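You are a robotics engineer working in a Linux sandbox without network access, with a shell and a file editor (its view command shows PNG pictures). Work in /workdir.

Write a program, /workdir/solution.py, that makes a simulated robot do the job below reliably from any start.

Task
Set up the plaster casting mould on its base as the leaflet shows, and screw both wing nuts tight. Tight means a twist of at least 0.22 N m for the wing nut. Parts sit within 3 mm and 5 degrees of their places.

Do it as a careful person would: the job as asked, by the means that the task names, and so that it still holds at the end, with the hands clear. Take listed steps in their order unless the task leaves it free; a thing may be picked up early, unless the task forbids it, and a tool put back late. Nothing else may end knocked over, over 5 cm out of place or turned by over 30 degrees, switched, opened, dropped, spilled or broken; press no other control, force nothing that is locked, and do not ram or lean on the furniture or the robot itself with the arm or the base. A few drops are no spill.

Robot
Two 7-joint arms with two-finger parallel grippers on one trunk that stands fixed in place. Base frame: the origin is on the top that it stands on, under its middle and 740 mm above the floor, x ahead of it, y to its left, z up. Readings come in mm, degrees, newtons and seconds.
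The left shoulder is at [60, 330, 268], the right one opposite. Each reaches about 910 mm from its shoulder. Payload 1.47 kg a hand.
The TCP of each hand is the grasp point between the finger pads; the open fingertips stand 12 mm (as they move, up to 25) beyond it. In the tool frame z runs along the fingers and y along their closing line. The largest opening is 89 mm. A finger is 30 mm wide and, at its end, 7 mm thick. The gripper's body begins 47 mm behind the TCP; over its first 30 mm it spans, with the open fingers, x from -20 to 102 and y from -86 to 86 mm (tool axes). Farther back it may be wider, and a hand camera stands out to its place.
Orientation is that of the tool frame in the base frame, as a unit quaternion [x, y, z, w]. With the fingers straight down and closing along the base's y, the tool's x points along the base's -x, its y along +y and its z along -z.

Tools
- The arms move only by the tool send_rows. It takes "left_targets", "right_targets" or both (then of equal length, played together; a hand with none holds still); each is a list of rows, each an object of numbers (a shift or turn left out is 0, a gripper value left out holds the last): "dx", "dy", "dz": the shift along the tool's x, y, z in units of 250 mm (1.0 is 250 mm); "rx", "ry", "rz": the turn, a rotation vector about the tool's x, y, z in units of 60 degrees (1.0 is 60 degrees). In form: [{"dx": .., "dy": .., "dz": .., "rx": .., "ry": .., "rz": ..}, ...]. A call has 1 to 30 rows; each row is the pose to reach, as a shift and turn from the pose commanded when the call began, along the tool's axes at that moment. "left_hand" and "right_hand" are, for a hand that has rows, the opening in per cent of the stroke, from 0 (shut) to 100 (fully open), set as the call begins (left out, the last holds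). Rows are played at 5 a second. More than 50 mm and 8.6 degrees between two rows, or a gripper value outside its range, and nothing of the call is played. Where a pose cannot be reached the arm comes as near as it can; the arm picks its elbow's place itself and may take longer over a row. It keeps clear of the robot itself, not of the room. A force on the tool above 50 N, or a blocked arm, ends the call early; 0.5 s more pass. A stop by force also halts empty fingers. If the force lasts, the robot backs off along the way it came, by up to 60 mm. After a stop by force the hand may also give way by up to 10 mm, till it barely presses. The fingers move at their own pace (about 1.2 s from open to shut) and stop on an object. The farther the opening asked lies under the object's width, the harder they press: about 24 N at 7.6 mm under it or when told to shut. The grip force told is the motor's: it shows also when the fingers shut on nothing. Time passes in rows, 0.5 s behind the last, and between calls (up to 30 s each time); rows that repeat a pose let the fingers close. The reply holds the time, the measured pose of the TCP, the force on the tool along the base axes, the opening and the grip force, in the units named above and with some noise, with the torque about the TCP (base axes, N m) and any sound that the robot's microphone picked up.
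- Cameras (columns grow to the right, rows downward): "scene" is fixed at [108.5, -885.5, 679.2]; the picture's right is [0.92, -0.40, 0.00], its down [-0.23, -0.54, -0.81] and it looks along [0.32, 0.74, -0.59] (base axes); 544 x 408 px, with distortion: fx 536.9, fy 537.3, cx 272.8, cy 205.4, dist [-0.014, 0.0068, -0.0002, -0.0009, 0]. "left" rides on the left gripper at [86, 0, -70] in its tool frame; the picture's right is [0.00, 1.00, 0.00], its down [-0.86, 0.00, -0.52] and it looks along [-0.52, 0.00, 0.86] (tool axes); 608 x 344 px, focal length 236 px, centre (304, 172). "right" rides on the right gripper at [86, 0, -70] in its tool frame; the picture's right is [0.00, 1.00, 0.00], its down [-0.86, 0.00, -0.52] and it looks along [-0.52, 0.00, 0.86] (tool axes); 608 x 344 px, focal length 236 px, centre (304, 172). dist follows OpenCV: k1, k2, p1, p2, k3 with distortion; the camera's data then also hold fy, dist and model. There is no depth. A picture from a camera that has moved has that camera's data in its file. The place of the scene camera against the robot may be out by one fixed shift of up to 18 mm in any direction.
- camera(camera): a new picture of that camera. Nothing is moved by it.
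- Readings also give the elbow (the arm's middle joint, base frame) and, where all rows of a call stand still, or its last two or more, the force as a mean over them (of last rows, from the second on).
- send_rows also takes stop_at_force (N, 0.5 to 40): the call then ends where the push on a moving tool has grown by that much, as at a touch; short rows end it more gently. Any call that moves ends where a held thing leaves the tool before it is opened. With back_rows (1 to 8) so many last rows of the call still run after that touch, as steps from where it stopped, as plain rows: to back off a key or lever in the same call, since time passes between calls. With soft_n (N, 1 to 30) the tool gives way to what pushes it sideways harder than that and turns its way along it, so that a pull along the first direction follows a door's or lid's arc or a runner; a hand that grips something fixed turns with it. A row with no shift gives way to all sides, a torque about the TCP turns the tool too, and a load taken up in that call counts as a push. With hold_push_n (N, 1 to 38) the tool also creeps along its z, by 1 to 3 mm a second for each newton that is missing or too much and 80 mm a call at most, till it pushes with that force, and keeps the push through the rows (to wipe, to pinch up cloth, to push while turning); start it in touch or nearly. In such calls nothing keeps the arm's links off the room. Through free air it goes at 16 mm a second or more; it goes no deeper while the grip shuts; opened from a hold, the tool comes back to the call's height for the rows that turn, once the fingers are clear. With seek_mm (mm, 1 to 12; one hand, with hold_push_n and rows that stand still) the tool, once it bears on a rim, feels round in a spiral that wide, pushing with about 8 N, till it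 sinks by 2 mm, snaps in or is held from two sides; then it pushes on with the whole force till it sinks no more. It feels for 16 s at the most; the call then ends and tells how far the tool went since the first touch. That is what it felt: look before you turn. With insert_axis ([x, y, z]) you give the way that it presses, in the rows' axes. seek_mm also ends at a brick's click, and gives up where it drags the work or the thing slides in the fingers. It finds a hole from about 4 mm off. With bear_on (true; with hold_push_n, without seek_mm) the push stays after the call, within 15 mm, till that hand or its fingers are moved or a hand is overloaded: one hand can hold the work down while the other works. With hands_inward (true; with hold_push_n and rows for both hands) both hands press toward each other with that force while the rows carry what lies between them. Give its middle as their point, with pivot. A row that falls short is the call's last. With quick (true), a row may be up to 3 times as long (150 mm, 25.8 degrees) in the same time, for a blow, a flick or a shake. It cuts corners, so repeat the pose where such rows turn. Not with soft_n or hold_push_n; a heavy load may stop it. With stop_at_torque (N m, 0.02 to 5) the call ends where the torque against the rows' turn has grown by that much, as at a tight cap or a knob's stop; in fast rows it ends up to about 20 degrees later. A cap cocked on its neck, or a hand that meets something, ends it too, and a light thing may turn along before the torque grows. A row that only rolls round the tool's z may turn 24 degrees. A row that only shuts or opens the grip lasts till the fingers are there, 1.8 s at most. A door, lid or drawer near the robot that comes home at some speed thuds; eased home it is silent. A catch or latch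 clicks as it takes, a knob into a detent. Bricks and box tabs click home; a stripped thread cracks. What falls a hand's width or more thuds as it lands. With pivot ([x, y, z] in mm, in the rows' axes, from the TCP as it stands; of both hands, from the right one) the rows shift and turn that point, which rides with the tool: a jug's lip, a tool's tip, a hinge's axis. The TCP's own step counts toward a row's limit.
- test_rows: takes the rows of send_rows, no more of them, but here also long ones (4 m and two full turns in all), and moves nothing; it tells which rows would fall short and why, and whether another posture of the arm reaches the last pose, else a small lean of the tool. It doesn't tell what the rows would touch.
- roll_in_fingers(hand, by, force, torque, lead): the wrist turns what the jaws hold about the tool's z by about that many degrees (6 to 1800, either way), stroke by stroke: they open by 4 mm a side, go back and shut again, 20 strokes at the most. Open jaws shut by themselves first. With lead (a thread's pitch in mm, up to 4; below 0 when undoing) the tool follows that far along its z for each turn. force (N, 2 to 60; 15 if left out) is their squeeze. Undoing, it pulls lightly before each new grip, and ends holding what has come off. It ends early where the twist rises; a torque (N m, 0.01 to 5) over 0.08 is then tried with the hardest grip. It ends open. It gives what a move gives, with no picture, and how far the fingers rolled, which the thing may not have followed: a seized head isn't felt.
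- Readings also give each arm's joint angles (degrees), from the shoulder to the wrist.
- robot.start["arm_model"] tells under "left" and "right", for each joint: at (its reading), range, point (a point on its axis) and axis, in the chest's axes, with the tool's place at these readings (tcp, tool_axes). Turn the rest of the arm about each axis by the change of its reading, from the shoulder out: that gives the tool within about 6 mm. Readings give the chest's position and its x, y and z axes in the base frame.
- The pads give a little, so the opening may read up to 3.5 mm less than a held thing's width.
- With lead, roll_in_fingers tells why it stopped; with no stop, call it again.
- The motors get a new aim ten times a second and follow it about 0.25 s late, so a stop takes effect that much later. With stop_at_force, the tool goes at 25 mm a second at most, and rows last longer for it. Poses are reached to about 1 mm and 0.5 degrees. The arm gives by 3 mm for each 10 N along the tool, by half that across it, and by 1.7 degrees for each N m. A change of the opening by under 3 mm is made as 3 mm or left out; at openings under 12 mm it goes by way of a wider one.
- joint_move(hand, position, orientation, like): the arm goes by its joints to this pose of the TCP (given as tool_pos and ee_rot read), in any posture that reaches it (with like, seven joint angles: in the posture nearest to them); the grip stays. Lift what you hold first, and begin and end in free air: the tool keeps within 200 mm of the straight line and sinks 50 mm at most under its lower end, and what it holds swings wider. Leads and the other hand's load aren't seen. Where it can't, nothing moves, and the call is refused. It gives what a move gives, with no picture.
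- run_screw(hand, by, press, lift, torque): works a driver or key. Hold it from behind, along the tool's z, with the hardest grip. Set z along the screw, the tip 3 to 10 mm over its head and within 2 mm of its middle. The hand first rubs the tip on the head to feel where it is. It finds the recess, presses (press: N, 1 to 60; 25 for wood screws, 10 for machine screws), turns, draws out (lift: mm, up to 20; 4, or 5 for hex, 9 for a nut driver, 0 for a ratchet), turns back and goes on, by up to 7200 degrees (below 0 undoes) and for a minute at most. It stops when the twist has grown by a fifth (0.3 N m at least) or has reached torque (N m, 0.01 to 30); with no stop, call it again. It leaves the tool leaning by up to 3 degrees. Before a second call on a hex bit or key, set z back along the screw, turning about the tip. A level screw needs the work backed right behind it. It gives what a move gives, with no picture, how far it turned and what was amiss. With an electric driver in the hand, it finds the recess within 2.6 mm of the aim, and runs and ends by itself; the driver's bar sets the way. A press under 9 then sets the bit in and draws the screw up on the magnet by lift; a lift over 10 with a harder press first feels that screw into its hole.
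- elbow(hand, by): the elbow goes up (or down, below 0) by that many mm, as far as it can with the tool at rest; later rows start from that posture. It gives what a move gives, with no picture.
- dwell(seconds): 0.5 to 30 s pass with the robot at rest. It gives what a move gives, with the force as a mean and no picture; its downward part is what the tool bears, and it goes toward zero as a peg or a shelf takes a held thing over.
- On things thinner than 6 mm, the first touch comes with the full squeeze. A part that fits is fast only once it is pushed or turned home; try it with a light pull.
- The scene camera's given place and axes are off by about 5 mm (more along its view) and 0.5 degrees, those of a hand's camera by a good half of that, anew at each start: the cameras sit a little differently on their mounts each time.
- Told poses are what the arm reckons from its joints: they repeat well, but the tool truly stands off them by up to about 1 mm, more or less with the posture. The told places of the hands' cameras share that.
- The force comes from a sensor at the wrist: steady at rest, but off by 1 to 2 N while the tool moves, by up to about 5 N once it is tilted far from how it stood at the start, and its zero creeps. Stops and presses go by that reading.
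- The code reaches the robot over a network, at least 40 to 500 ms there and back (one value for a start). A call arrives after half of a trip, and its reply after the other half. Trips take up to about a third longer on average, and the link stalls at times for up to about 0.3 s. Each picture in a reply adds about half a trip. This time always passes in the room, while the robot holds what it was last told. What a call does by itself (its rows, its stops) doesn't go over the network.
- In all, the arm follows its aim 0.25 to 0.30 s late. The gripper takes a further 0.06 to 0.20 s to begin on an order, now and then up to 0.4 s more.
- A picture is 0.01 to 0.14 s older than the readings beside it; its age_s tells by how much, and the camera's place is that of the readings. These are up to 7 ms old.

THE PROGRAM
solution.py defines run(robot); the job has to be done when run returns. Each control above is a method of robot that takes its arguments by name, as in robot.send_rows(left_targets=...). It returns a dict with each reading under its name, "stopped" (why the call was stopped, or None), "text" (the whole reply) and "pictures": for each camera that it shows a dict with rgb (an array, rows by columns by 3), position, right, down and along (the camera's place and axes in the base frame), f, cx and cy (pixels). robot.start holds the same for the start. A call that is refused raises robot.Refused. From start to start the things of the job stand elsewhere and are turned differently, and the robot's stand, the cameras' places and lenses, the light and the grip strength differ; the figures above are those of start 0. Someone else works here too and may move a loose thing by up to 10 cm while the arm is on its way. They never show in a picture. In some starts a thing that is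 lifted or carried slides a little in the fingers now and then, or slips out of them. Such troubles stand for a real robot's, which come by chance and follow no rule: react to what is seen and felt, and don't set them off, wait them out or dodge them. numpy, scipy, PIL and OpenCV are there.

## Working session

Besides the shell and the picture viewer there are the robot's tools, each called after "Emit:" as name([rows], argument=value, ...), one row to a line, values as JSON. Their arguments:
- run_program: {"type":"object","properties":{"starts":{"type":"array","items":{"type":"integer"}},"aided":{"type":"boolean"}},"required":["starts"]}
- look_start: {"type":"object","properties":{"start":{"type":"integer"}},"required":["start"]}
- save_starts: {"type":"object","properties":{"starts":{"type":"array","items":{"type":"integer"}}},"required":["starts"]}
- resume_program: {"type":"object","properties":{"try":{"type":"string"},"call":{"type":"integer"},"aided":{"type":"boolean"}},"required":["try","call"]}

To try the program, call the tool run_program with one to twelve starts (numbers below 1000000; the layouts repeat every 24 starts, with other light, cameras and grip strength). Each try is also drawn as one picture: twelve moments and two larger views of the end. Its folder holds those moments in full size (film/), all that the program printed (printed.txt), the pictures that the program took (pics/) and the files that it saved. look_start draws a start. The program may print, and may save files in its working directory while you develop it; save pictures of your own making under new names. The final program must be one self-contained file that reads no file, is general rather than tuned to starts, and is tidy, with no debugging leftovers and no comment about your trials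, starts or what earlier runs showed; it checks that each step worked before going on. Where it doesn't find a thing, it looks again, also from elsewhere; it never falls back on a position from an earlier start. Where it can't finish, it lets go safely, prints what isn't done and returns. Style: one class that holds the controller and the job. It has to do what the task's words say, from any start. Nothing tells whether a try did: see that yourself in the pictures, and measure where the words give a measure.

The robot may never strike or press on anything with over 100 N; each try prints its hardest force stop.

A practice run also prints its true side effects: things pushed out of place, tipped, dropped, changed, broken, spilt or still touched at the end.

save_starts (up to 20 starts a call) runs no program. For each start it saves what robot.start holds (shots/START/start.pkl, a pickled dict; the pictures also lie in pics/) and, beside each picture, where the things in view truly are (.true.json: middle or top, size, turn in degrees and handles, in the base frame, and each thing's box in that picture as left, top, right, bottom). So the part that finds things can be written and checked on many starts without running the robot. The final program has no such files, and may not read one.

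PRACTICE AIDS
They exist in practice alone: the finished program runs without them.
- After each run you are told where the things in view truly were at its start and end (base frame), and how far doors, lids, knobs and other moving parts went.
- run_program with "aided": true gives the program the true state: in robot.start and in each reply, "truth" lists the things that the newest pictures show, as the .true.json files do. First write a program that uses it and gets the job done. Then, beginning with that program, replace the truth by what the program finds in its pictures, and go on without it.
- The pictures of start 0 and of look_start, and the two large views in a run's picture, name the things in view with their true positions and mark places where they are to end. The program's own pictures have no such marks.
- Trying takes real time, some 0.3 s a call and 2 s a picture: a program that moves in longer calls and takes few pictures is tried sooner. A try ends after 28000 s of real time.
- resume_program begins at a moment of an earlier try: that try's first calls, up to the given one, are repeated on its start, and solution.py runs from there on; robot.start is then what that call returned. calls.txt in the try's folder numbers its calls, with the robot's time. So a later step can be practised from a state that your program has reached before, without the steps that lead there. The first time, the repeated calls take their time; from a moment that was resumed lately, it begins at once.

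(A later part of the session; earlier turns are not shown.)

```bash
cd /workdir; cat src/arm.py; cat src/job.py | head -330
```

```text
# ---------------------------------------------------------------- the arms

HANDS = ("left", "right")
DOWN = turn(Y, 180)
POSTURE_SEEDS = ((0, 0, 70), (40, 0, 70), (-40, 0, 70), (0, 100, 40), (0, -100, 40))


def make_arm(start, hand):
    model = start["arm_model"][hand]
    chest, tool = shift(*start["chest position"]), shift(*model["tcp"])
    chest[:3, :3], tool[:3, :3] = np.transpose(start["chest axes"]), np.transpose(model["tool_axes"])
    return Record(points=carry(chest, model["point"]), axes=unit(np.array(model["axis"]) @ chest[:3, :3].T),
                  at=np.array(model["at"]), limits=np.array(model["range"]), tool=chest @ tool)


def chain(arm, angles):
    """For each row of joint angles: a point on each joint's axis, the axes, and the tool's pose."""
    pose, points, axes = np.tile(np.eye(4), (len(angles), 1, 1)), [], []
    for point, axis, change in zip(arm.points, arm.axes, (angles - arm.at).T):
        points.append(pose[:, :3, :3] @ point + pose[:, :3, 3])
        axes.append(pose[:, :3, :3] @ axis)
        pose[:, :3, :3] = pose[:, :3, :3] @ Rotation.from_rotvec(np.outer(np.radians(change), axis)).as_matrix()
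        pose[:, :3, 3] = points[-1] - pose[:, :3, :3] @ point
    return np.stack(points, 1), np.stack(axes, 1), pose @ arm.tool


def solve_joints(arm, tools, angles):
    """Joint angles for the tool poses, with the third joint kept as it is, and how strained each posture is."""
    for _ in range(22):
        points, axes, reached = chain(arm, angles)
        twist = Rotation.from_matrix(tools[:, :3, :3] @ reached[:, :3, :3].transpose(0, 2, 1)).as_rotvec()
        miss = np.c_[(tools - reached)[:, :3, 3] / 300, twist]
        slopes = np.concatenate([np.cross(axes, reached[:, None, :3, 3] - points) / 300, axes], 2)
        slopes[:, 2] = 0
        step = (slopes @ np.linalg.solve(slopes.transpose(0, 2, 1) @ slopes + 0.002 * np.eye(6), miss[..., None]))[..., 0]
        angles = angles + np.degrees(step) * 0.5 / np.maximum(abs(step).max(1, keepdims=True), 0.5)
    angles = wrap(angles + [0, 0, 0, -90, 0, 0, 0]) + [0, 0, 0, 90, 0, 0, 0]
    spare = np.c_[angles - arm.limits[:, 0], arm.limits[:, 1] - angles, (angles[:, 3] - 40) / 2, abs(angles[:, 5]) - 6]
    strain = (np.clip(1 - spare / 14, 0, None) ** 2).sum(1) * 5 + abs(angles[:, 2]) / 20 + abs(angles[:, 4]) / 200
    return angles, np.where((length(miss) < 0.01) & (spare.min(1) > 2.5), strain, np.inf)


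def postures(arm, *stages):
    """The easiest posture for each list of tool poses, of which each stage is reached from the one before."""
    stages = [np.repeat(tools, len(POSTURE_SEEDS), 0) for tools in stages]
    wrists = stages[0][:, :3, 3] - 220 * stages[0][:, :3, 2] - arm.points[0]
    angles = np.tile([0.0, 0, 0, 110, 0, 0, 0], (len(wrists), 1))
    angles[:, [2, 4, 5]] = np.tile(POSTURE_SEEDS, (len(wrists) // len(POSTURE_SEEDS), 1))
    angles[:, 0] = np.degrees(np.arctan2(wrists[:, 1], wrists[:, 0])) * np.sign(arm.axes[0, 2]) - 0.7 * angles[:, 2]
    _, axes, reached = chain(arm, angles)
    sine = (np.cross(reached[:, :3, 1], stages[0][:, :3, 1]) * axes[:, 6]).sum(1)
    angles[:, 6] = np.degrees(np.arctan2(sine, (reached[:, :3, 1] * stages[0][:, :3, 1]).sum(1)))
    total = 0.0
    for number, tools in enumerate(stages):
        solved, strain = solve_joints(arm, tools, angles)
        total = total + strain + np.where((number > 0) & (abs(solved - angles).max(1) > 60), np.inf, 0)
        angles = solved
    best = total.reshape(-1, len(POSTURE_SEEDS)).argmin(1) + np.arange(0, len(total), len(POSTURE_SEEDS))
    return angles[best], total[best]


# ---------------------------------------------------------------- how each kind of part is gripped and where it goes

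def grips_across(width, tips, offsets, tilts=(0, 20, -20), frame=np.eye(4), flips=(0, 180)):
    """Grips from above that close along the frame's y, with the fingertips at that height in it."""
    return [Record(pose=frame @ shift(x, 0, tips + 16 * abs(np.sin(np.radians(tilt)))) @ turn(Y, tilt) @ turn(Z, flip)
                   @ DOWN @ shift(z=-fingertip(width)), width=width, cost=abs(x) / 15 + abs(tilt) / 6 + 2 * (x * (flip - 90) < -2000))
            for x in offsets for tilt in tilts for flip in flips]


def make_kind(name, shape, colour, count=1, **more):
    """entry: how far above its seat it can first touch; slack: how far above it may be let go; peck: its search step."""
    usual = dict(rests=[np.eye(4)], top_colour=colour, turns=(0, 180), slack=2.5, peck=1.5, sure=0.6)
    return Record(name=name, shape=shape, colour=colour, count=count, **{**usual, **more})


NUT_LYING, NUT_LEANING = shift(z=8) @ turn(X, 90), shift(z=4) @ turn(X, 30)
NUT_TIPS = grips_across(36, 2, [-15], [0], inverse(NUT_LYING) @ turn(Z, 90))
BOARD = dict(rests=[shift(z=RACK_FLOOR)], top_colour="varnish", sure=0.42)
SILICONE = dict(grips=grips_across(47, 8, [0, 25, -25]), entry=7.0, slack=4.5, peck=2.0)

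FOOT = make_kind("base", BASE, "wood")
PINK = make_kind("pink mould", MOULD, "pink", **SILICONE)
BLUE = make_kind("blue mould", MOULD, "blue", **SILICONE)
LONG = make_kind("long board", LONG_BOARD, "brown", 3, grips=grips_across(9, 29, [0, 25, -25, 45, -45]),
                 entry=24.0, peck=0.9, **BOARD)
END = make_kind("end board", END_BOARD, "brown", 2, grips=grips_across(9, 24, [29, -29]), entry=44.0, **BOARD)
BLOCK = make_kind("clamp", CLAMP, "yellow", 2, grips=grips_across(24, 34, [6]), entry=70.0, turns=(0,), peck=1.0)
WING_NUT = make_kind("wing nut", NUT, "steel", 2, grips=grips_across(16, 2, [0], [0]), entry=10.0, peck=1.0,
                     turns=range(0, 360, 30), rests=[NUT_LYING, np.eye(4)], slack=4.0)
KINDS = (PINK, BLUE, LONG, END, BLOCK, WING_NUT)

THREAD_TOP, PITCH, TIGHT = 78.0, 1.0, 0.36
PECKS = sorted(grid(*[range(-2, 3)] * 2), key=lambda step: length(step * (1.1, 1)))[:13]
WORK_AREA = ((0, -680), (620, 400))
TRAVEL_HEIGHT = 210.0
PARKING = {"left": shift(300, 400, 330) @ turn(Z, 180) @ DOWN, "right": shift(260, -560, 330) @ turn(Z, 130) @ DOWN}
SURVEY = {"left": ((440, 140, 180), (200, 170, 90), (280, -80, 220)),
          "right": ((240, -200, 150), (440, -250, 180), (330, -440, 110))}


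def raised(pose, height=TRAVEL_HEIGHT):
    return shift(z=height - pose[2, 3]) @ pose


def around(pose, reach):
    return pose[:2, 3] - reach, pose[:2, 3] + reach


def apart(shape, one, other):
    """How far the shape's corners move between the two poses."""
    return length(carry(one, shape.corners) - carry(other, shape.corners)).max()


def variants(kind, pose):
    return [pose @ turn(Z, degrees) for degrees in kind.turns]


class MouldSetter:
    """A setback in any step raises RuntimeError; the step is then begun anew from what the cameras show."""

    def __init__(self, robot):
        self.robot = robot
        self.reading = robot.start
        self.arms = {hand: make_arm(robot.start, hand) for hand in HANDS}
        self.aim = {hand: self.tool(hand) for hand in HANDS}
        self.camera = {hand: inverse(self.tool(hand)) @ told_pose(robot.start["pictures"][hand]) for hand in HANDS}
        self.misfit = {hand: np.eye(4) for hand in HANDS}
        self.bench = {}
        self.parked = set()
        self.base = Record(kind=FOOT, pose=None, seat=None)
        self.parts = [Record(kind=kind, pose=None, seat=None) for kind in KINDS for _ in range(kind.count)]
        self.fixtures = []
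        self.overview = []
        self.load = None
        self.setbacks = Counter()

    # ------------------------------------------------------------ moving

    def tool(self, hand):
        pose = shift(*self.reading[hand + "_tool_pos"])
        pose[:3, :3] = Rotation.from_quat(self.reading[hand + "_ee_rot"]).as_matrix()
        return pose

    def gap(self, hand):
        return self.reading[hand + "_finger_gap"]

    def play(self, hand, steps, gap=None, **options):
        """Plays nudges from the present aim as rows; tells whether the hand got to the last."""
        steps = np.array(steps, float)
        rows = [dict(zip(("dx", "dy", "dz", "rx", "ry", "rz"), (step / np.repeat([250, 60], 3)).tolist())) for step in steps]
        if gap is not None:
            options[hand + "_hand"] = float(np.clip(100 * gap / FULL_GAP, 0, 100))
        start = self.aim[hand]
        self.reading = self.robot.send_rows(**{hand + "_targets": rows}, **options)
        self.parked.discard(hand)
        way = steps[-1:]
        if self.reading["stopped"]:
            way = np.linspace(np.vstack([0 * steps[0], steps[:-1]]), steps, 100).reshape(-1, 6)
        got = (inverse(start) @ self.tool(hand))
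        twists = Rotation.from_rotvec(way[:, 3:], degrees=True).inv() * Rotation.from_matrix(got[:3, :3])
        misses = np.hypot(length(way[:, :3] - got[:3, 3]), 2 * np.degrees(twists.magnitude()))
        followed = misses.min() < 4 and "hold_push_n" not in options
        self.aim[hand] = start @ nudge(way[misses.argmin()]) if followed else self.tool(hand)
        return not self.reading["stopped"] and misses.min() < 4

    def move(self, hand, goal, pace=30.0, **options):
        """Goes straight to the goal, by pace mm a row."""
        way = step_of(inverse(self.aim[hand]) @ goal)
        count = int(np.clip(np.ceil(max(length(way[:3]) / pace, length(way[3:]) / 8)), 1, 30))
        return self.play(hand, np.linspace(way / count, way, count), **options)

    def feel(self, hand, goal, pace=30.0, force=6.0):
        """Goes to the goal or to the first touch; tells how far above the goal the hand ends."""
        self.move(hand, goal, pace, stop_at_force=force)
        return self.tool(hand)[2, 3] - goal[2, 3]

    def approach(self, hand, goal):
        if self.feel(hand, goal) > 3 or length(self.tool(hand)[:3, 3] - goal[:3, 3]) > 4:
            raise RuntimeError("something is in the hand's way")

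    def set_gap(self, hand, gap):
        if abs(self.gap(hand) - gap) > 1.5:
            self.play(hand, [np.zeros(6)], gap=gap)

    def rise(self, hand):
        if self.aim[hand][2, 3] < TRAVEL_HEIGHT - 10:
            self.move(hand, raised(self.aim[hand]))

    def swing(self, hand, goal, angles):
        """Goes by the joints to the goal, through the free air above all things."""
        self.rise(hand)
        try:
            self.reading = self.robot.joint_move(
                hand=hand, position=goal[:3, 3].tolist(), like=angles.tolist(),
                orientation=Rotation.from_matrix(goal[:3, :3]).as_quat().tolist())
        except self.robot.Refused:
            return False
        self.parked.discard(hand)
        self.aim[hand] = self.tool(hand) if self.reading["stopped"] else goal
        return not self.reading["stopped"]

    def park(self, hand):
        if hand not in self.parked and self.swing(hand, PARKING[hand], postures(self.arms[hand], PARKING[hand][None])[0][0]):
            self.parked.add(hand)

    def travel(self, hand, goal, angles):
        self.park(HANDS[hand == "left"])
        return self.swing(hand, goal, angles)

    # ------------------------------------------------------------ looking

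    def picture(self, hand):
        picture = self.robot.camera(camera=hand)["pictures"][hand]
        if hand not in self.bench:
            self.bench[hand] = bench_colour([picture, self.robot.start["pictures"][hand]])
        view = make_view(picture, self.bench[hand], self.camera[hand], self.misfit[hand], self.gap(hand))
        view.hand = hand
        return view

    def look_at(self, hand, point, yaw, distance, lean=20.0):
        """A picture of the point, taken with the hand turned as nearly to the yaw as the arm allows."""
        sight = carry(self.camera[hand] @ turn(X, 8), distance * Z)
        changes = np.array([0, 20, -20, 40, -40, 70, -70, 110, -110, 180])
        tools = np.array([shift(*point) @ turn(Z, yaw + change) @ DOWN @ turn(Y, lean) @ shift(*-sight) for change in changes])
        angles, strain = postures(self.arms[hand], tools)
        for best in np.argsort(strain + abs(changes) / 10)[:4]:
            free = clearance(hand_shape(FULL_GAP), tools[best], self.fixtures, 60) > 50
            if np.isfinite(strain[best]) and free and self.travel(hand, tools[best], angles[best]):
                return [self.picture(hand)]
        return []

    def survey(self, turned=0):
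        views = []
        for hand in HANDS:
            self.set_gap(hand, FULL_GAP)
            views += [view for x, y, yaw in SURVEY[hand] for view in self.look_at(hand, (x, y, 0), yaw + turned, 400)]
        return views

    def obstacles(self, without=None):
        """The shapes and poses of all that is known to stand on the bench."""
        things = [thing for thing in [self.base, *self.parts] if thing.pose is not None]
        found = [(thing.kind.shape, thing.pose) for thing in things if thing is not without]
        return found + [(STUDS, thing.pose) for thing in things if thing is self.base] + self.fixtures

    def fit(self, part, views, pose):
        """The pose near the given one that fits the views best, for a part that rests on something level."""
        kind, others = part.kind, self.obstacles(part)
        frame = shift(*carry(pose, kind.shape.middle)) @ turn(Z, heading(pose))
        steps = grid(np.arange(-12, 13, 1.5), np.arange(-3, 4, 1.5), [0], [0], [0], np.arange(-3, 4) * 90 / kind.shape.radius)
        pose = settle(views, kind, pose, frame, steps, others)
        return refine(views, kind, pose, level_freedom(pose), others, (3, 2, 1.5))[0]

    def find(self, part, views, area):
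        """The pose in the area that the views bear out best for the part, where nothing else stands; or None."""
        kind, others = part.kind, self.obstacles(part)
        solid = [] if part is self.base else others
        guesses = [pose for rest in kind.rests for pose in propose(views, kind, rest, area, 2 + 3 * kind.count)]
        guesses = [pose for pose in guesses if clearance(kind.shape, pose, solid, 0, "core") > -1.5]
        guesses = sorted(guesses, key=lambda pose: -judge(views, kind, [pose], others)[0])[:3]
        poses = [self.fit(part, views, pose) for pose in [part.pose, *guesses] if pose is not None]
        scores = [judge(views, kind, [pose], others)[0] for pose in poses]
        if part.pose is not None:
            scores[0] += 0.04
        self.note("find", part, poses, scores)
        return poses[np.argmax(scores)] if max(scores, default=0) > kind.sure else None

    def follow(self, part, views):
        """Finds the part again in the newest view; tells whether it still is about where it was."""
        kind, before, others = part.kind, part.pose, self.obstacles(part)
        found = self.find(part, views[-1:], around(before, 150))
        if found is None:
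            return False
        found = min([found @ turn(Z, yaw) for yaw in kind.turns if yaw % 180 == 0], key=partial(apart, kind.shape, before))
        kept = refine(views, kind, before, level_freedom(before), others, (4, 2.5, 1.5, 1.5))[0]
        better = judge(views[-1:], kind, [found], others)[0] - judge(views[-1:], kind, [kept], others)[0]
        part.pose = found if better > 0.04 else kept
        self.note("follow", part, better)
        for other in self.parts:
            if other.seat is not None:
                other.pose = self.base.pose @ other.seat
        return apart(kind.shape, part.pose, before) < 12

    def search(self, part):
        """Looks for a lost part: from two sides where it was last, then over the whole bench."""
        last, part.pose = part.pose, None
        if last is not None:
            hand = HANDS[int(last[1, 3] < 0)]
            self.set_gap(hand, FULL_GAP)
            views = [view for yaw in (130, 230) for view in self.look_at(hand, (*last[:2, 3], 0), yaw, 330)]
            part.pose = self.find(part, views, around(last, 200))
        for turned in (0, 50):
            if part.pose is None:
                part.pose = self.find(part, self.survey(turned), WORK_AREA)
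        if part.pose is None:
            raise RuntimeError(f"the {part.kind.name} is not to be seen")

    def take_stock(self):
        """Finds all things, and learns from the base how each hand's camera truly sits."""
        self.overview = self.survey()
        self.fixtures = [(LEAFLET, pose) for pose in find_leaflets(self.overview)]
        self.base.pose = self.find(self.base, self.overview, WORK_AREA)
        if self.base.pose is None:
            self.search(self.base)
        for hand in HANDS[::-1]:
            views = [view for view in self.overview if view.hand == hand]
            for yaw in (90, 180, 270):
                views += self.look_at(hand, carry(self.base.pose, 10 * Z), heading(self.base.pose) + yaw, 250, 10)
            self.misfit[hand], self.base.pose = calibrate(views, FOOT, raised(self.base.pose, 0), [(STUDS, self.base.pose)])
        for part in self.parts:
            part.pose = self.find(part, self.overview, WORK_AREA)
        self.fixtures += [(RACK, raised(part.pose, 0)) for part in self.parts
                          if part.kind in (LONG, END) and part.pose is not None]

    # ------------------------------------------------------------ planning

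    def ease(self, hand, tools, gaps, without, sweep=0):
        """For each tool pose: the posture above it, the best of its gaps, and a cost that is infinite if it is out."""
        tools = np.array(tools)
        stages = [tools @ turn(Z, degrees) for degrees in range(sweep, -1, -45)]
        angles, costs = postures(self.arms[hand], *stages, np.array([raised(tool) for tool in tools]))
        others, best_gaps = self.obstacles(without), [choice[-1] for choice in gaps]
        for number in np.flatnonzero(np.isfinite(costs)):
            tightness = []
            for rank, gap in enumerate(gaps[number]):
                room = clearance(hand_shape(gap), tools[number], others, 12)
                above = carry(tools[number], hand_shape(gap).corners)[:, 2].min() > -0.5
                tightness.append(rank + 24 / (room + 2) if room > 0.5 and above else np.inf)
                if room >= 8:
                    break
            best_gaps[number] = gaps[number][np.argmin(tightness)]
            costs[number] += min(tightness)
        return angles, best_gaps, costs

    def ways(self, part, sources, goals, grips, sweep=0):
        """All ways to carry the part from one of the source poses to one of the goal poses, the easiest first."""
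        found = []
        for hand in HANDS:
            _, _, put_costs = self.ease(hand, [shift(z=part.kind.slack) @ goal @ grip.pose for grip in grips for goal in goals],
                                        [[grip.width + 4] for grip in grips for _ in goals], part, sweep)
            for grip, costs in zip(grips, put_costs.reshape(len(grips), -1)):
                if np.isfinite(costs).any():
                    found += [Record(part=part, hand=hand, grip=grip, source=source, goals=costs, sweep=sweep)
                              for source in range(len(sources))]
        for hand in HANDS:
            mine = [way for way in found if way.hand == hand]
            takes = self.ease(hand, [sources[way.source] @ way.grip.pose for way in mine],
                              [[way.grip.width + more for more in (22, 13, 7)] for way in mine], part) if mine else ()
            for way, way.angles, way.gap, cost in zip(mine, *takes):
                way.cost = cost + way.grip.cost + way.goals.min() + 3 * self.setbacks[hand, id(way.grip)] + (hand in self.parked)
        return sorted((way for way in found if np.isfinite(way.cost)), key=lambda way: way.cost)

    def free_spots(self, part, count=8):
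        """Places on the bare bench, clear of all things and within reach of both hands if possible."""
        corner, size = np.array([100, -450]), np.array([200, 380])
        bare = np.uint8(plan_map(self.overview, "bench", 0, corner, size) > 0.45)
        room = cv2.distanceTransform(np.pad(cv2.medianBlur(bare, 5), 1), cv2.DIST_L2, 5)[1:-1, 1:-1] * MAP_CELL
        places = grid(*map(np.arange, room.shape))[:, ::-1] * MAP_CELL + corner
        merit = np.minimum(room.ravel() - part.kind.shape.radius, 40) - length(places - (330, 0)) / 12
        merit[room.ravel() < part.kind.shape.radius + 8] = -np.inf
        ring, spots = make_shape([post(0, part.kind.shape.radius, (0, 30))], 8.0), []
        while len(spots) < count and np.isfinite(merit.max()):
            spot = shift(*places[merit.argmax()])
            merit[length(places - spot[:2, 3]) < 45] = -np.inf
            if clearance(ring, spot, self.obstacles(part)) > 8:
                spots.append(spot)
        return spots

    # ------------------------------------------------------------ taking and putting

    def take(self, way):
        hand, part, grip = way.hand, way.part, way.grip
        self.setbacks[hand, id(grip)] += 1
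        self.set_gap(hand, way.gap)
        if not self.travel(hand, raised(part.pose @ grip.pose), way.angles):
            raise RuntimeError(f"the {hand} hand can't get over the {part.kind.name}")
        views = []
        for look in range(2):
            if look:
                top = carry(part.pose, part.kind.shape.corners)[:, 2].max()
                self.approach(hand, raised(part.pose @ grip.pose, top + 45))
            views.append(self.picture(hand))
            before = part.pose
            if not self.follow(part, views):
                self.rise(hand)
                if part.pose is before:
                    self.search(part)
                raise RuntimeError(f"the {part.kind.name} is no longer where it was")
        self.approach(hand, raised(part.pose @ grip.pose, self.aim[hand][2, 3]))
```

```bash
cd /workdir; sed -n 270,600p src/job.py; cat src/main.py src/dev.py build.py lg.py rp.py
```

```text
                if room >= 8:
                    break
            best_gaps[number] = gaps[number][np.argmin(tightness)]
            costs[number] += min(tightness)
        return angles, best_gaps, costs

    def ways(self, part, sources, goals, grips, sweep=0):
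        """All ways to carry the part from one of the source poses to one of the goal poses, the easiest first."""
        found = []
        for hand in HANDS:
            _, _, put_costs = self.ease(hand, [shift(z=part.kind.slack) @ goal @ grip.pose for grip in grips for goal in goals],
                                        [[grip.width + 4] for grip in grips for _ in goals], part, sweep)
            for grip, costs in zip(grips, put_costs.reshape(len(grips), -1)):
                if np.isfinite(costs).any():
                    found += [Record(part=part, hand=hand, grip=grip, source=source, goals=costs, sweep=sweep)
                              for source in range(len(sources))]
        for hand in HANDS:
            mine = [way for way in found if way.hand == hand]
            takes = self.ease(hand, [sources[way.source] @ way.grip.pose for way in mine],
                              [[way.grip.width + more for more in (22, 13, 7)] for way in mine], part) if mine else ()
            for way, way.angles, way.gap, cost in zip(mine, *takes):
                way.cost = cost + way.grip.cost + way.goals.min() + 3 * self.setbacks[hand, id(way.grip)] + (hand in self.parked)
        return sorted((way for way in found if np.isfinite(way.cost)), key=lambda way: way.cost)

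    def free_spots(self, part, count=8):
        """Places on the bare bench, clear of all things and within reach of both hands if possible."""
        corner, size = np.array([100, -450]), np.array([200, 380])
        bare = np.uint8(plan_map(self.overview, "bench", 0, corner, size) > 0.45)
        room = cv2.distanceTransform(np.pad(cv2.medianBlur(bare, 5), 1), cv2.DIST_L2, 5)[1:-1, 1:-1] * MAP_CELL
        places = grid(*map(np.arange, room.shape))[:, ::-1] * MAP_CELL + corner
        merit = np.minimum(room.ravel() - part.kind.shape.radius, 40) - length(places - (330, 0)) / 12
        merit[room.ravel() < part.kind.shape.radius + 8] = -np.inf
        ring, spots = make_shape([post(0, part.kind.shape.radius, (0, 30))], 8.0), []
        while len(spots) < count and np.isfinite(merit.max()):
            spot = shift(*places[merit.argmax()])
            merit[length(places - spot[:2, 3]) < 45] = -np.inf
            if clearance(ring, spot, self.obstacles(part)) > 8:
                spots.append(spot)
        return spots

    # ------------------------------------------------------------ taking and putting

    def take(self, way):
        hand, part, grip = way.hand, way.part, way.grip
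        self.setbacks[hand, id(grip)] += 1
        self.set_gap(hand, way.gap)
        if not self.travel(hand, raised(part.pose @ grip.pose), way.angles):
            raise RuntimeError(f"the {hand} hand can't get over the {part.kind.name}")
        views = []
        for look in range(2):
            if look:
                top = carry(part.pose, part.kind.shape.corners)[:, 2].max()
                self.approach(hand, raised(part.pose @ grip.pose, top + 45))
            views.append(self.picture(hand))
            before = part.pose
            if not self.follow(part, views):
                self.rise(hand)
                if part.pose is before:
                    self.search(part)
                raise RuntimeError(f"the {part.kind.name} is no longer where it was")
        self.approach(hand, raised(part.pose @ grip.pose, self.aim[hand][2, 3]))
        if self.feel(hand, part.pose @ grip.pose, 3.0, 5.0) > 2.0:
            raise RuntimeError(f"the fingers don't get down beside the {part.kind.name}")
        self.set_gap(hand, 0)
        if not -4 < self.gap(hand) - grip.width < 2.5:
            self.set_gap(hand, way.gap)
            raise RuntimeError(f"the grip on the {part.kind.name} failed")
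        slid = (inverse(self.tool(hand)) @ part.pose @ grip.pose)[:3, 3] * (1, 0, 1)
        self.load = Record(hand=hand, part=part, width=grip.width, source=self.aim[hand], source_gap=way.gap,
                           held=shift(*slid) @ inverse(grip.pose))
        self.rise(hand)
        self.check_load()

    def check_load(self):
        load = self.load
        if self.gap(load.hand) < load.width - 5:
            self.load = None
            load.part.pose = raised(self.tool(load.hand), 0)
            self.search(load.part)
            raise RuntimeError(f"the {load.part.kind.name} slipped out of the fingers")

    def look_at_load(self):
        """Takes a picture and finds in it how the load now sits between the fingers."""
        load, kind = self.load, self.load.part.kind
        self.check_load()
        view = self.picture(load.hand)
        pad = view.tool @ shift(z=fingertip(load.width) - 8)
        pose = view.tool @ load.held
        kept = refine([view], kind, pose, pivoted(pose, pad, (0.1, 1, 0.1, 0.05, 0.1, 0.3)), reaches=(4, 2, 1.5))[0]
        slides = grid(np.arange(-12, 13, 1.2), [0], np.arange(-6, 15, 1.5), [0], np.arange(-15, 16, 2.5), [0])
        fits = [refine([view], kind, start, pivoted(start, pad, (1, 1, 1, 0.05, 1, 0.3)), reaches=(3, 2, 1.5, 1.5))[0]
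                for start in (kept, settle([view], kind, kept, pad, slides))]
        scores = [judge([view], kind, [fit])[0] for fit in fits]
        self.note("held", load, view, [(kept, judge([view], kind, [kept])[0]), *zip(fits, scores)])
        pose = fits[int(scores[1] > scores[0] + 0.02)]
        load.held, load.part.pose = inverse(view.tool) @ pose, pose
        view.blockers.append((kind.shape, pose))
        return view

    def carry_to(self, goals, sweep=0):
        """Brings the load over the goal that is easiest to reach; tells which that is."""
        load = self.load
        tools = [shift(z=load.part.kind.slack) @ goal @ inverse(load.held) for goal in goals]
        angles, _, costs = self.ease(load.hand, tools, [[load.width + 4]] * len(goals), load.part, sweep)
        for best in np.argsort(costs)[:3]:
            arrived = np.isfinite(costs[best]) and self.travel(load.hand, raised(tools[best]), angles[best])
            self.check_load()
            if arrived:
                return best
        raise RuntimeError(f"the {load.part.kind.name} can't be brought to its place")

    def let_go(self, gap):
        self.set_gap(self.load.hand, gap)
        self.load = None

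    def set_down(self, goals):
        """Puts the load on the bare bench, in one of the goal poses."""
        load = self.load
        goal = goals[self.carry_to(goals)]
        self.look_at_load()
        self.approach(load.hand, shift(z=15) @ goal @ inverse(load.held))
        self.check_load()
        self.feel(load.hand, shift(z=-4) @ goal @ inverse(load.held), 1.5, 3.0)
        self.let_go(load.width + 16)
        load.part.pose = goal
        self.rise(load.hand)

    def put_back(self):
        """Gets rid of the load where it was taken from."""
        load = self.load
        self.travel(load.hand, raised(load.source), postures(self.arms[load.hand], load.source[None], raised(load.source)[None])[0][0])
        self.feel(load.hand, load.source, force=4.0)
        load.part.pose = self.tool(load.hand) @ load.held
        self.let_go(load.source_gap)
        self.rise(load.hand)

    def insert(self, seat, sweep=0):
        """Lowers the load into its seat on the base, feeling around where it doesn't go in at once."""
        load, kind = self.load, self.load.part.kind
        seat = variants(kind, seat)[self.carry_to(variants(kind, self.base.pose @ seat), sweep)]
        outward = shift(y=0.6 * np.sign(seat[1, 3]) * (kind is LONG))

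        def above(height, offset=(0, 0)):
            return self.base.pose @ outward @ seat @ shift(*offset, height) @ inverse(load.held)

        views = [self.look_at_load()]
        if not self.follow(self.base, views):
            raise RuntimeError("the base is no longer where it was")
        self.approach(load.hand, above(max(kind.entry + 12, 32)))
        for peck in PECKS:
            views[1:] = [self.look_at_load()]
            if not self.follow(self.base, views):
                raise RuntimeError("the base is no longer where it was")
            self.approach(load.hand, above(kind.entry + 3, kind.peck * peck))
            short = self.feel(load.hand, above(-1.5, kind.peck * peck), 2.0, 5.0) - 1.5
            self.note("peck", load, peck, short)
            self.check_load()
            if short < kind.slack:
                return seat
            self.move(load.hand, shift(z=kind.entry + 8 - short) @ self.aim[load.hand])
        raise RuntimeError(f"the {kind.name} doesn't go into its place")

    def confirm(self, part, hand, seat):
        """Looks whether the part that was just let go sits in its seat."""
        kind = part.kind
        self.move(hand, shift(z=60) @ self.aim[hand])
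        view = self.picture(hand)
        part.pose = self.base.pose @ seat
        self.follow(self.base, [view])
        wanted = self.base.pose @ seat
        pose = self.fit(part, [view], wanted)
        part.pose, quality = refine([view], kind, pose, level_freedom(pose, 3, 0.5), self.obstacles(part))
        self.note("confirm", part, wanted, quality)
        if quality < 0.4 or apart(kind.shape, part.pose, wanted) > 4:
            raise RuntimeError(f"the {kind.name} doesn't sit in its place")
        part.seat, part.pose = seat, wanted

    def relay(self, part, goals, sweep):
        """Lays the part where a grip is to be had that brings it to its goals; a lying nut is stood up there."""
        lying = part.kind is WING_NUT and part.pose[2, 2] < 0.7
        spots = [spot @ turn(Z, yaw) for spot in self.free_spots(part) for yaw in range(0, 360, 45)]
        onward = np.full(len(spots), np.inf)
        for way in self.ways(part, spots, goals, part.kind.grips, sweep) if spots else ():
            onward[way.source] = min(onward[way.source], way.cost)
        spots = [spots[number] for number in np.argsort(onward)[:24] if onward[number] < onward.min() + 6]
        if lying and part.pose[2, 1] < 0:
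            part.pose = part.pose @ turn(Z, 180)
        for rest, grips in ((NUT_LEANING, NUT_TIPS[:1]), (NUT_LYING, NUT_TIPS)) if lying else ((np.eye(4), part.kind.grips),):
            lays = [spot @ rest for spot in spots]
            for way in self.ways(part, [part.pose], lays, grips)[:1] if lays else ():
                self.take(way)
                self.set_down(lays)
                if rest is NUT_LEANING:
                    part.pose = part.pose @ inverse(rest) @ shift(y=6)
                return
        raise RuntimeError(f"no grip on the {part.kind.name} is within reach")

    def fetch(self, kind, seat, sweep=0):
        """Takes up a loose part of that kind, with a grip that can bring it to the seat."""
        loose = [part for part in self.parts if part.kind is kind and part.seat is None]
        if all(part.pose is None for part in loose):
            self.search(loose[0])
        loose = [part for part in loose if part.pose is not None]
        for _ in range(4):
            goals = variants(kind, self.base.pose @ seat)
            ways = [way for part in loose if part.pose[2, 2] > 0.7 for way in self.ways(part, [part.pose], goals, kind.grips, sweep)]
            if ways:
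                return self.take(min(ways, key=lambda way: way.cost))
            loose = loose[:1]
            self.relay(loose[0], goals, sweep)
        raise RuntimeError(f"no grip brings the {kind.name} to its place")

    def place(self, kind, seat):
        self.fetch(kind, seat)
        load = self.load
        seat = self.insert(seat)
        free = clearance(hand_shape(load.width + 12), self.tool(load.hand), self.obstacles(load.part)) > 1
        self.let_go(load.width + (12 if free else 4))
        self.confirm(load.part, load.hand, seat)

    # ------------------------------------------------------------ the wing nuts

    def twist(self, hand):
        """The torque with which the hand turns the nut home."""
        return self.reading[hand + "_wrist_torque"][2]

    def roll(self, hand, degrees, pace=22.5, sink=0.0, **options):
        count = int(np.ceil(abs(degrees) / pace))
        return self.play(hand, np.linspace(0, [0, 0, sink, 0, 0, degrees], count + 1)[1:], **options)

    def screw(self, kind, seat):
        self.fetch(kind, seat, 180)
        load, hand = self.load, self.load.hand
        seat = self.insert(seat, 180)
        start = self.aim[hand]
        self.roll(hand, 180, 12, hold_push_n=4.0)
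        self.note("started", hand)
        self.check_load()
        turned = 180
        start = raised(start, self.tool(hand)[2, 3] + 1.0)
        self.let_go(46)
        for stroke in range(20):
            self.move_round(hand, start)
            self.set_gap(hand, 0)
            self.note("grip", hand)
            seated = not self.roll(hand, 180, sink=PITCH / 2, stop_at_torque=0.1)
            self.note("stroke", hand)
            if seated:
                break
            start = shift(z=-PITCH / 2) @ start
            self.set_gap(hand, 46)
        for _ in range(30):
            self.play(hand, [[0, 0, 0, 0, 0, 4]] * 4)
            self.note("fine", hand)
            if self.twist(hand) > TIGHT:
                break
        self.set_gap(hand, 46)
        self.rise(hand)
        load.part.seat = raised(seat, CLAMP_TOP)
        load.part.pose = self.base.pose @ load.part.seat

    def move_round(self, hand, start):
        way = step_of(inverse(self.aim[hand]) @ start)
        way[3:] = 0, 0, -((-way[5]) % 360)
        self.play(hand, np.linspace(0, way, 10)[1:])

    # ------------------------------------------------------------ the job

    def steps(self):
        """The leaflet's steps: what goes where on the base."""
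        near = -np.sign(self.base.pose[0, 1])
        ends = [turn(Z, yaw) for yaw in (0, 180)]
        return [(self.place, BLUE, shift(0, -29 * near, BASE_TOP)), (self.place, PINK, shift(0, 29 * near, BASE_TOP)),
                *[(self.place, LONG, shift(0, y, GROOVE_FLOOR)) for y in (0, GROOVE_Y, -GROOVE_Y)],
                *[(self.place, END, end @ shift(-NOTCH_X, 0, BASE_TOP) @ turn(Z, 90)) for end in ends],
                *[(self.place, BLOCK, end @ shift(-STUD_X, 0, BASE_TOP)) for end in ends],
                *[(self.screw, WING_NUT, end @ shift(-STUD_X, 0, THREAD_TOP)) for end in ends]]

    def persist(self, action, *arguments):
        self.setbacks.clear()
        for attempt in range(8):
            try:
                return action(*arguments)
            except (RuntimeError, self.robot.Refused) as setback:
                print("Setback:", setback)
                if self.load:
                    self.put_back()
                for hand in HANDS:
                    self.rise(hand)
        raise RuntimeError("given up")

    def do_job(self):
        self.take_stock()
        for action, kind, seat in self.steps():
            self.persist(action, kind, seat)
        for hand in HANDS:
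            self.park(hand)

    def note(self, *what):
        pass


def run(robot):
    MouldSetter(robot).do_job()
def _ps(T): return np.r_[T[:3,3],heading(T)].round(1)
class Dev(MouldSetter):
    def note(s, what, *a):
        n='#%d'%s.robot.n
        if what=='find':
            part,poses,scores=a
            o=np.argsort(scores)[::-1][:3]
            print(n,'find',part.kind.name,'; '.join('%s %.2f'%(_ps(poses[i]),scores[i]) for i in o[:1]),np.array(scores)[o[1:]])
        elif what=='held':
            load,view,fits=a
            print(n,'held',' | '.join('%s q%.2f'%(step_of(inverse(view.tool)@p@inverse(load.held))[[0,1,2,4]].round(1),q) for p,q in fits))
        elif what=='follow': print(n,'   follow',_ps(a[0].pose),'%.2f'%a[1])
        elif what=='peck': print(n,'peck',a[1],'short %.1f'%a[2],s.reading[a[0].hand+'_wrist_force'])
        elif what=='confirm': print(n,'CONFIRM',a[0].kind.name,step_of(inverse(a[1])@a[0].pose).round(1),'q%.2f'%a[2],'t',s.reading['t'])
        else: print(n,what,_ps(s.tool(a[0])),s.reading[a[0]+'_wrist_force'],s.reading[a[0]+'_wrist_torque'],s.gap(a[0]))
    def take(s,way):
        print('TAKE',way.part.kind.name,way.hand,'grip',step_of(way.grip.pose@DOWN).round(),'gap',way.gap,'cost %.1f'%way.cost)
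        MouldSetter.take(s,way)
def run(robot):
    t0=_time.time()
    job = Dev(Tap(robot))
    out=_sys.stdout; _sys.stdout=open('log.txt','w',buffering=1)
    try: job.do_job()
    except Exception:
        import traceback; traceback.print_exc(file=_sys.stdout); print('CRASH',file=out)
    _sys.stdout=out
    print('END t',job.reading['t'],'real',round(_time.time()-t0),'cpu',round(_time.process_time()),'setbacks',open('log.txt').read().count('Setback'))


# ================= development hooks
import pickle as _pk, time as _time, sys as _sys
np.set_printoptions(precision=2, suppress=True, linewidth=200)
class Tap:
    """records every call and reply"""
    def __init__(s, robot):
        s.r = robot; s.start = robot.start; s.Refused = robot.Refused; s.f = open('log.pkl', 'wb'); s.n = 0; s.truth = robot.start.get('truth')
        s.dump(('start', {}, robot.start))
    def dump(s, rec):
        name, kw, rep = rec
        if isinstance(rep, dict) and rep.get('pictures'):
            rep = dict(rep, pictures={c: dict(p, rgb=cv2.imencode('.png', p['rgb'])[1]) for c, p in rep['pictures'].items()})
        _pk.dump((name, kw, rep), s.f); s.f.flush()
    def __getattr__(s, name):
        def call(**kw):
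            try: rep = getattr(s.r, name)(**kw)
            except s.Refused as e:
                print('   REFUSED', name, e); s.dump((name, kw, str(e))); raise
            if name != 'test_rows': s.n += 1
            s.dump((name, kw, rep))
            if name == 'camera': s.truth = rep.get('truth')
            odd = [l for l in rep['text'].split('\n') if not l.startswith(('left_', 'right_', 'chest', 't:', 'left joints', 'right joints'))
                   and 'changed by as much' not in l and 'grew by the amount' not in l] if name != 'camera' else []
            if odd: print('   #%d t=%s' % (s.n, rep.get('t')), name, [o[:230] for o in odd])
            return rep
        return call
import sys
parts=['vis','arm','job']+sys.argv[1:]
open('solution.py','w').write(''.join(open(f'src/{p}.py').read() for p in parts))
import pickle,time,json,glob,sys,os
exec(open('src/vis.py').read()+open('src/arm.py').read()+open('src/job.py').read())
np.set_printoptions(precision=2,suppress=True,linewidth=200)
def load(run):
    out=[]; f=open(os.path.join(run if '/' in run else 'runs/'+run,'log.pkl'),'rb')
    while True:
        try: name,kw,rep=pickle.load(f)
        except EOFError: return out
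        if isinstance(rep,dict) and rep.get('pictures'):
            for p in rep['pictures'].values(): p['rgb']=cv2.imdecode(p['rgb'],1)
        out.append((name,kw,rep))
class Fake:
    class Refused(Exception): pass
    def __init__(s,log): s.log=log; s.i=1; s.start=log[0][2]; s.n=0; s.truth=s.start.get('truth')
    def __getattr__(s,name):
        def call(**kw):
            n,k,rep=s.log[s.i]; s.i+=1; s.n+=1
            assert n==name,(n,name,s.i)
            if isinstance(rep,str): raise s.Refused(rep)
            if name=='camera': s.truth=rep.get('truth')
            return rep
        return call
def views_of(log,misfit=None):
    job=MouldSetter(Fake(log)); out=[]; last=log[0][2]
    for i,(n,kw,rep) in enumerate(log):
        if n=='camera':
            h=kw['camera']
            if h not in job.bench: job.bench[h]=bench_colour([rep['pictures'][h],log[0][2]['pictures'][h]])
            v=make_view(rep['pictures'][h],job.bench[h],job.camera[h],(misfit or job.misfit)[h],last[h+'_finger_gap']); v.hand=h; v.truth=rep.get('truth'); v.i=i; v.n=sum(not isinstance(r[2],str) for r in log[1:i+1]); out.append(v)
        elif isinstance(rep,dict) and 'left_finger_gap' in rep: last=rep
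    return job,out
def draw(view,items=(),scale=3,crop=True,pad=20,gamma=1.2,size=None,blockers=()):
    im=np.clip(255*(view.rgb[...,::-1]/255)**(1/gamma),0,255).astype(np.uint8)
    P=[]
    for shape,pose in items:
        p,a,o=edges_in_view(view,shape,pose,blockers)
        P.append((project(view,carry(pose,p)),o))
    lo=np.array([0,0]);hi=np.array(im.shape[1::-1])
    if crop and P:
        allp=np.vstack([p for p,o in P])
        if len(allp): lo=np.maximum(allp.min(0)-pad,0).astype(int); hi=np.minimum(allp.max(0)+pad,hi).astype(int)
    if size: scale=min(size[0]/(hi-lo)[0],size[1]/(hi-lo)[1])
    im=cv2.resize(im[lo[1]:hi[1],lo[0]:hi[0]],None,fx=scale,fy=scale,interpolation=cv2.INTER_CUBIC)
    for p,o in P:
        for q,k in zip(p,o):
            c=((q-lo+0.5)*scale-0.5); cv2.circle(im,(int(round(c[0])),int(round(c[1]))),1 if scale>2 else 0,(255,255,0) if k else (255,0,255),-1)
    if size:
        out=np.zeros((size[1],size[0],3),np.uint8); h,w=min(im.shape[0],size[1]),min(im.shape[1],size[0]); out[:h,:w]=im[:h,:w]; im=out
    return im
def tile(ims,cols,out='v/a.png',labels=None):
    ims=[i.copy() for i in ims]
    if labels:
        for i,l in zip(ims,labels): cv2.putText(i,str(l),(3,12),0,0.42,(0,255,255),1)
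    while len(ims)%cols: ims.append(ims[0]*0)
    cv2.imwrite(out,np.vstack([np.hstack(ims[i:i+cols]) for i in range(0,len(ims),cols)]))
def ps(T): return np.r_[T[:3,3],heading(T)]

TNAME={'mould base':'base','pink bead mould':'pink','blue dentil mould':'blue','long board':'long','end board':'end','clamp block':'clamp','wing nut':'nut','mould leaflet':'leaflet'}
def true_pose(t):
    n=TNAME.get(t['name']); c=t['centre']; z=t['foot_top_z'][0]
    T=shift(c[0],c[1],z)@turn(Z,t['yaw'])
    if n=='clamp': T=T@shift(-16)
    if n=='nut' and t['tilt']>80: T=T@shift(0,10,8)@turn(X,90)
    return n,T
def all_truth(V):
    d={}
    for v in V:
        for t in v.truth or []: d[(t['name'],tuple(t['centre']))]=t
    return [true_pose(t) for t in d.values() if t['name'] in TNAME]

def calib(job,V,verbose=False):
    kind=FOOT
    p=propose(V[:6],kind,np.eye(4),((0,-680),(620,400)),1)[0]
    p,f=refine(V[:6],FOOT,p,level_freedom(p))
    B={}
    for h in HANDS:
        job.misfit[h],B[h]=calibrate([v for v in V[:12] if v.hand==h],FOOT,raised(p,0),[(STUDS,p)])
        for v in V:
            if v.hand==h: v.pose=v.told@job.misfit[h]
    return B
"""replay a run offline with the current code's old build: rp.replay(run, hook)"""
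import pickle,sys,time,glob,os
from lg import load,Fake,draw,tile,ps,true_pose,all_truth,np,cv2
def replay(run,hook,upto=10**9,src=None):
    ns={}; exec(open(src or 'runs/%s/solution.py'%run).read(),ns)
    class Stop(Exception): pass
    class J(ns['MouldSetter']):
        def note(s,what,*a):
            if s.robot.n>upto: raise Stop
            hook(s,what,a,ns)
        def picture(s,h):
            s.lastview=super().picture(h); return s.lastview
    j=J(Fake(load(run)))
    try: j.do_job()
    except Stop: pass
    return j
```

```bash
cd /workdir; ls runs; cat t13.py t16.py t17.py t14.py; du -sh runs; df -h /workdir | tail -1
```

```text
002_start1
004_start1
005_start2
006_start2
007_start2
008_start12
009_start12
010_start12
011_start12
012_start12
013_start12
014_start0
014_start15
014_start17
014_start8
015_start25
015_start27
015_start29
015_start30
015_start34
015_start38
015_start42
015_start43
015_start44
015_start46
016_start12
017_start1
017_start12
017_start5
017_start8
from lg import *
import rp
run=sys.argv[1]
fn='/tmp/held_%s.pkl'%run
if not os.path.exists(fn):
    H=[]
    def hook(s,what,a,ns):
        if what=='held':
            load=a[0]
            if not hasattr(load,'h0'): load.h0=load.held.copy(); load.k=0
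            load.k+=1
            if load.k<=3: H.append((s.robot.n,load.part.kind.name,load.h0,load.width,[(p.kind.name,p.seat) for p in s.parts if p.seat is not None]))
    try: rp.replay(run,hook)
    except RuntimeError: pass
    pickle.dump(H,open(fn,'wb'))
H=pickle.load(open(fn,'rb'))
job,V=views_of(load(run)); B=calib(job,V); W={v.n:v for v in V}
print({h:(ps(B[h]),step_of(job.misfit[h])) for h in HANDS})
KN={k.name:k for k in KINDS}
b0=B['left']
for n,name,h0,width,placed in H:
    v=W[n]; kind=KN[name]; pose=v.tool@h0; pad=v.tool@shift(z=fingertip(width)-8)
    out=''
    for spread,reaches in (((0.1, 1, 0.1, 0.05, 0.1, .5), (4,2, 1.5)),((3, 1, 3, 0.05, 3, .5), (4, 2.5, 1.5, 1.5))):
        p,q=refine([v],kind,pose,pivoted(pose,pad,spread),reaches=reaches)
        out+=' %s q%.2f |'%(step_of(inverse(pad)@p@inverse(pose)@pad)[[0,1,2,4,5]].round(1),q)
    bl=[(kind.shape,p),(STUDS,b0)]+[(KN[m].shape,b0@s) for m,s in placed]
    for d in (0,2.5):
        b=b0@shift(d,-d/2); b,q=refine([v],FOOT,b,level_freedom(b),bl); out+=' base %s q%.2f'%(ps(b).round(1),q)
    print(n,v.hand[0],name[:5],out)
from lg import *
import rp, io, contextlib
def grab(run,upto):
    H={}
    def hook(s,what,a,ns):
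        if what=='held': H[s.robot.n]=(a[1],a[0].part.kind.name,[a[1].tool@a[0].held]+[p for p,q in a[2]])
        if what=='follow' and a[0].kind.name!='base': H[s.robot.n]=(s.lastview,a[0].kind.name,[a[0].pose])
        if what=='find': pass
    ns=None
    with contextlib.redirect_stdout(io.StringIO()):
        try: rp.replay(run,hook,upto)
        except RuntimeError: pass
    return H
from t16 import *
KN={k.name:k for k in KINDS}
H8=grab('017_start8',47); H=grab('017_start12',182)
pickle.dump({k:{n:(dict(vars(v),blockers=v.blockers[:1],maps={}),name,P) for n,(v,name,P) in h.items()} for k,h in (('8',H8),('12',H))},open('/tmp/h.pkl','wb'))
ims=[]
for h,n,k in ((H8,44,0),(H8,44,3),(H,148,0),(H,173,0),(H,179,0),(H,158,0)):
    v,name,P=h[n]; v.blockers=v.blockers[:1]
    ims.append(draw(v,[(KN[name].shape,P[k])],size=(500,700),pad=25))
tile(ims,3)
from lg import *
log=load(sys.argv[1]); last=None; k=0
for name,kw,rep in log:
    if name=='joint_move':
        h=kw['hand']; o='right' if h=='left' else 'left'
        if isinstance(rep,str):
            k+=1
            if k<=int(sys.argv[2]): print('REF',h,np.array(last[h+'_tool_pos']),np.array(last[h+'_joint angles']),'->',np.array(kw['position']),np.array(kw['like']),'other',last[o+'_tool_pos'],last[o+'_elbow'])
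        elif abs(np.array(rep[h+'_joint angles'])-kw['like']).max()>8: print('DIFF',h,np.array(rep[h+'_joint angles']),np.array(kw['like']))
    if isinstance(rep,dict) and 'left_tool_pos' in rep: last=rep
619M	runs
/dev/vda        252G  2.3G   79G   3% /
```

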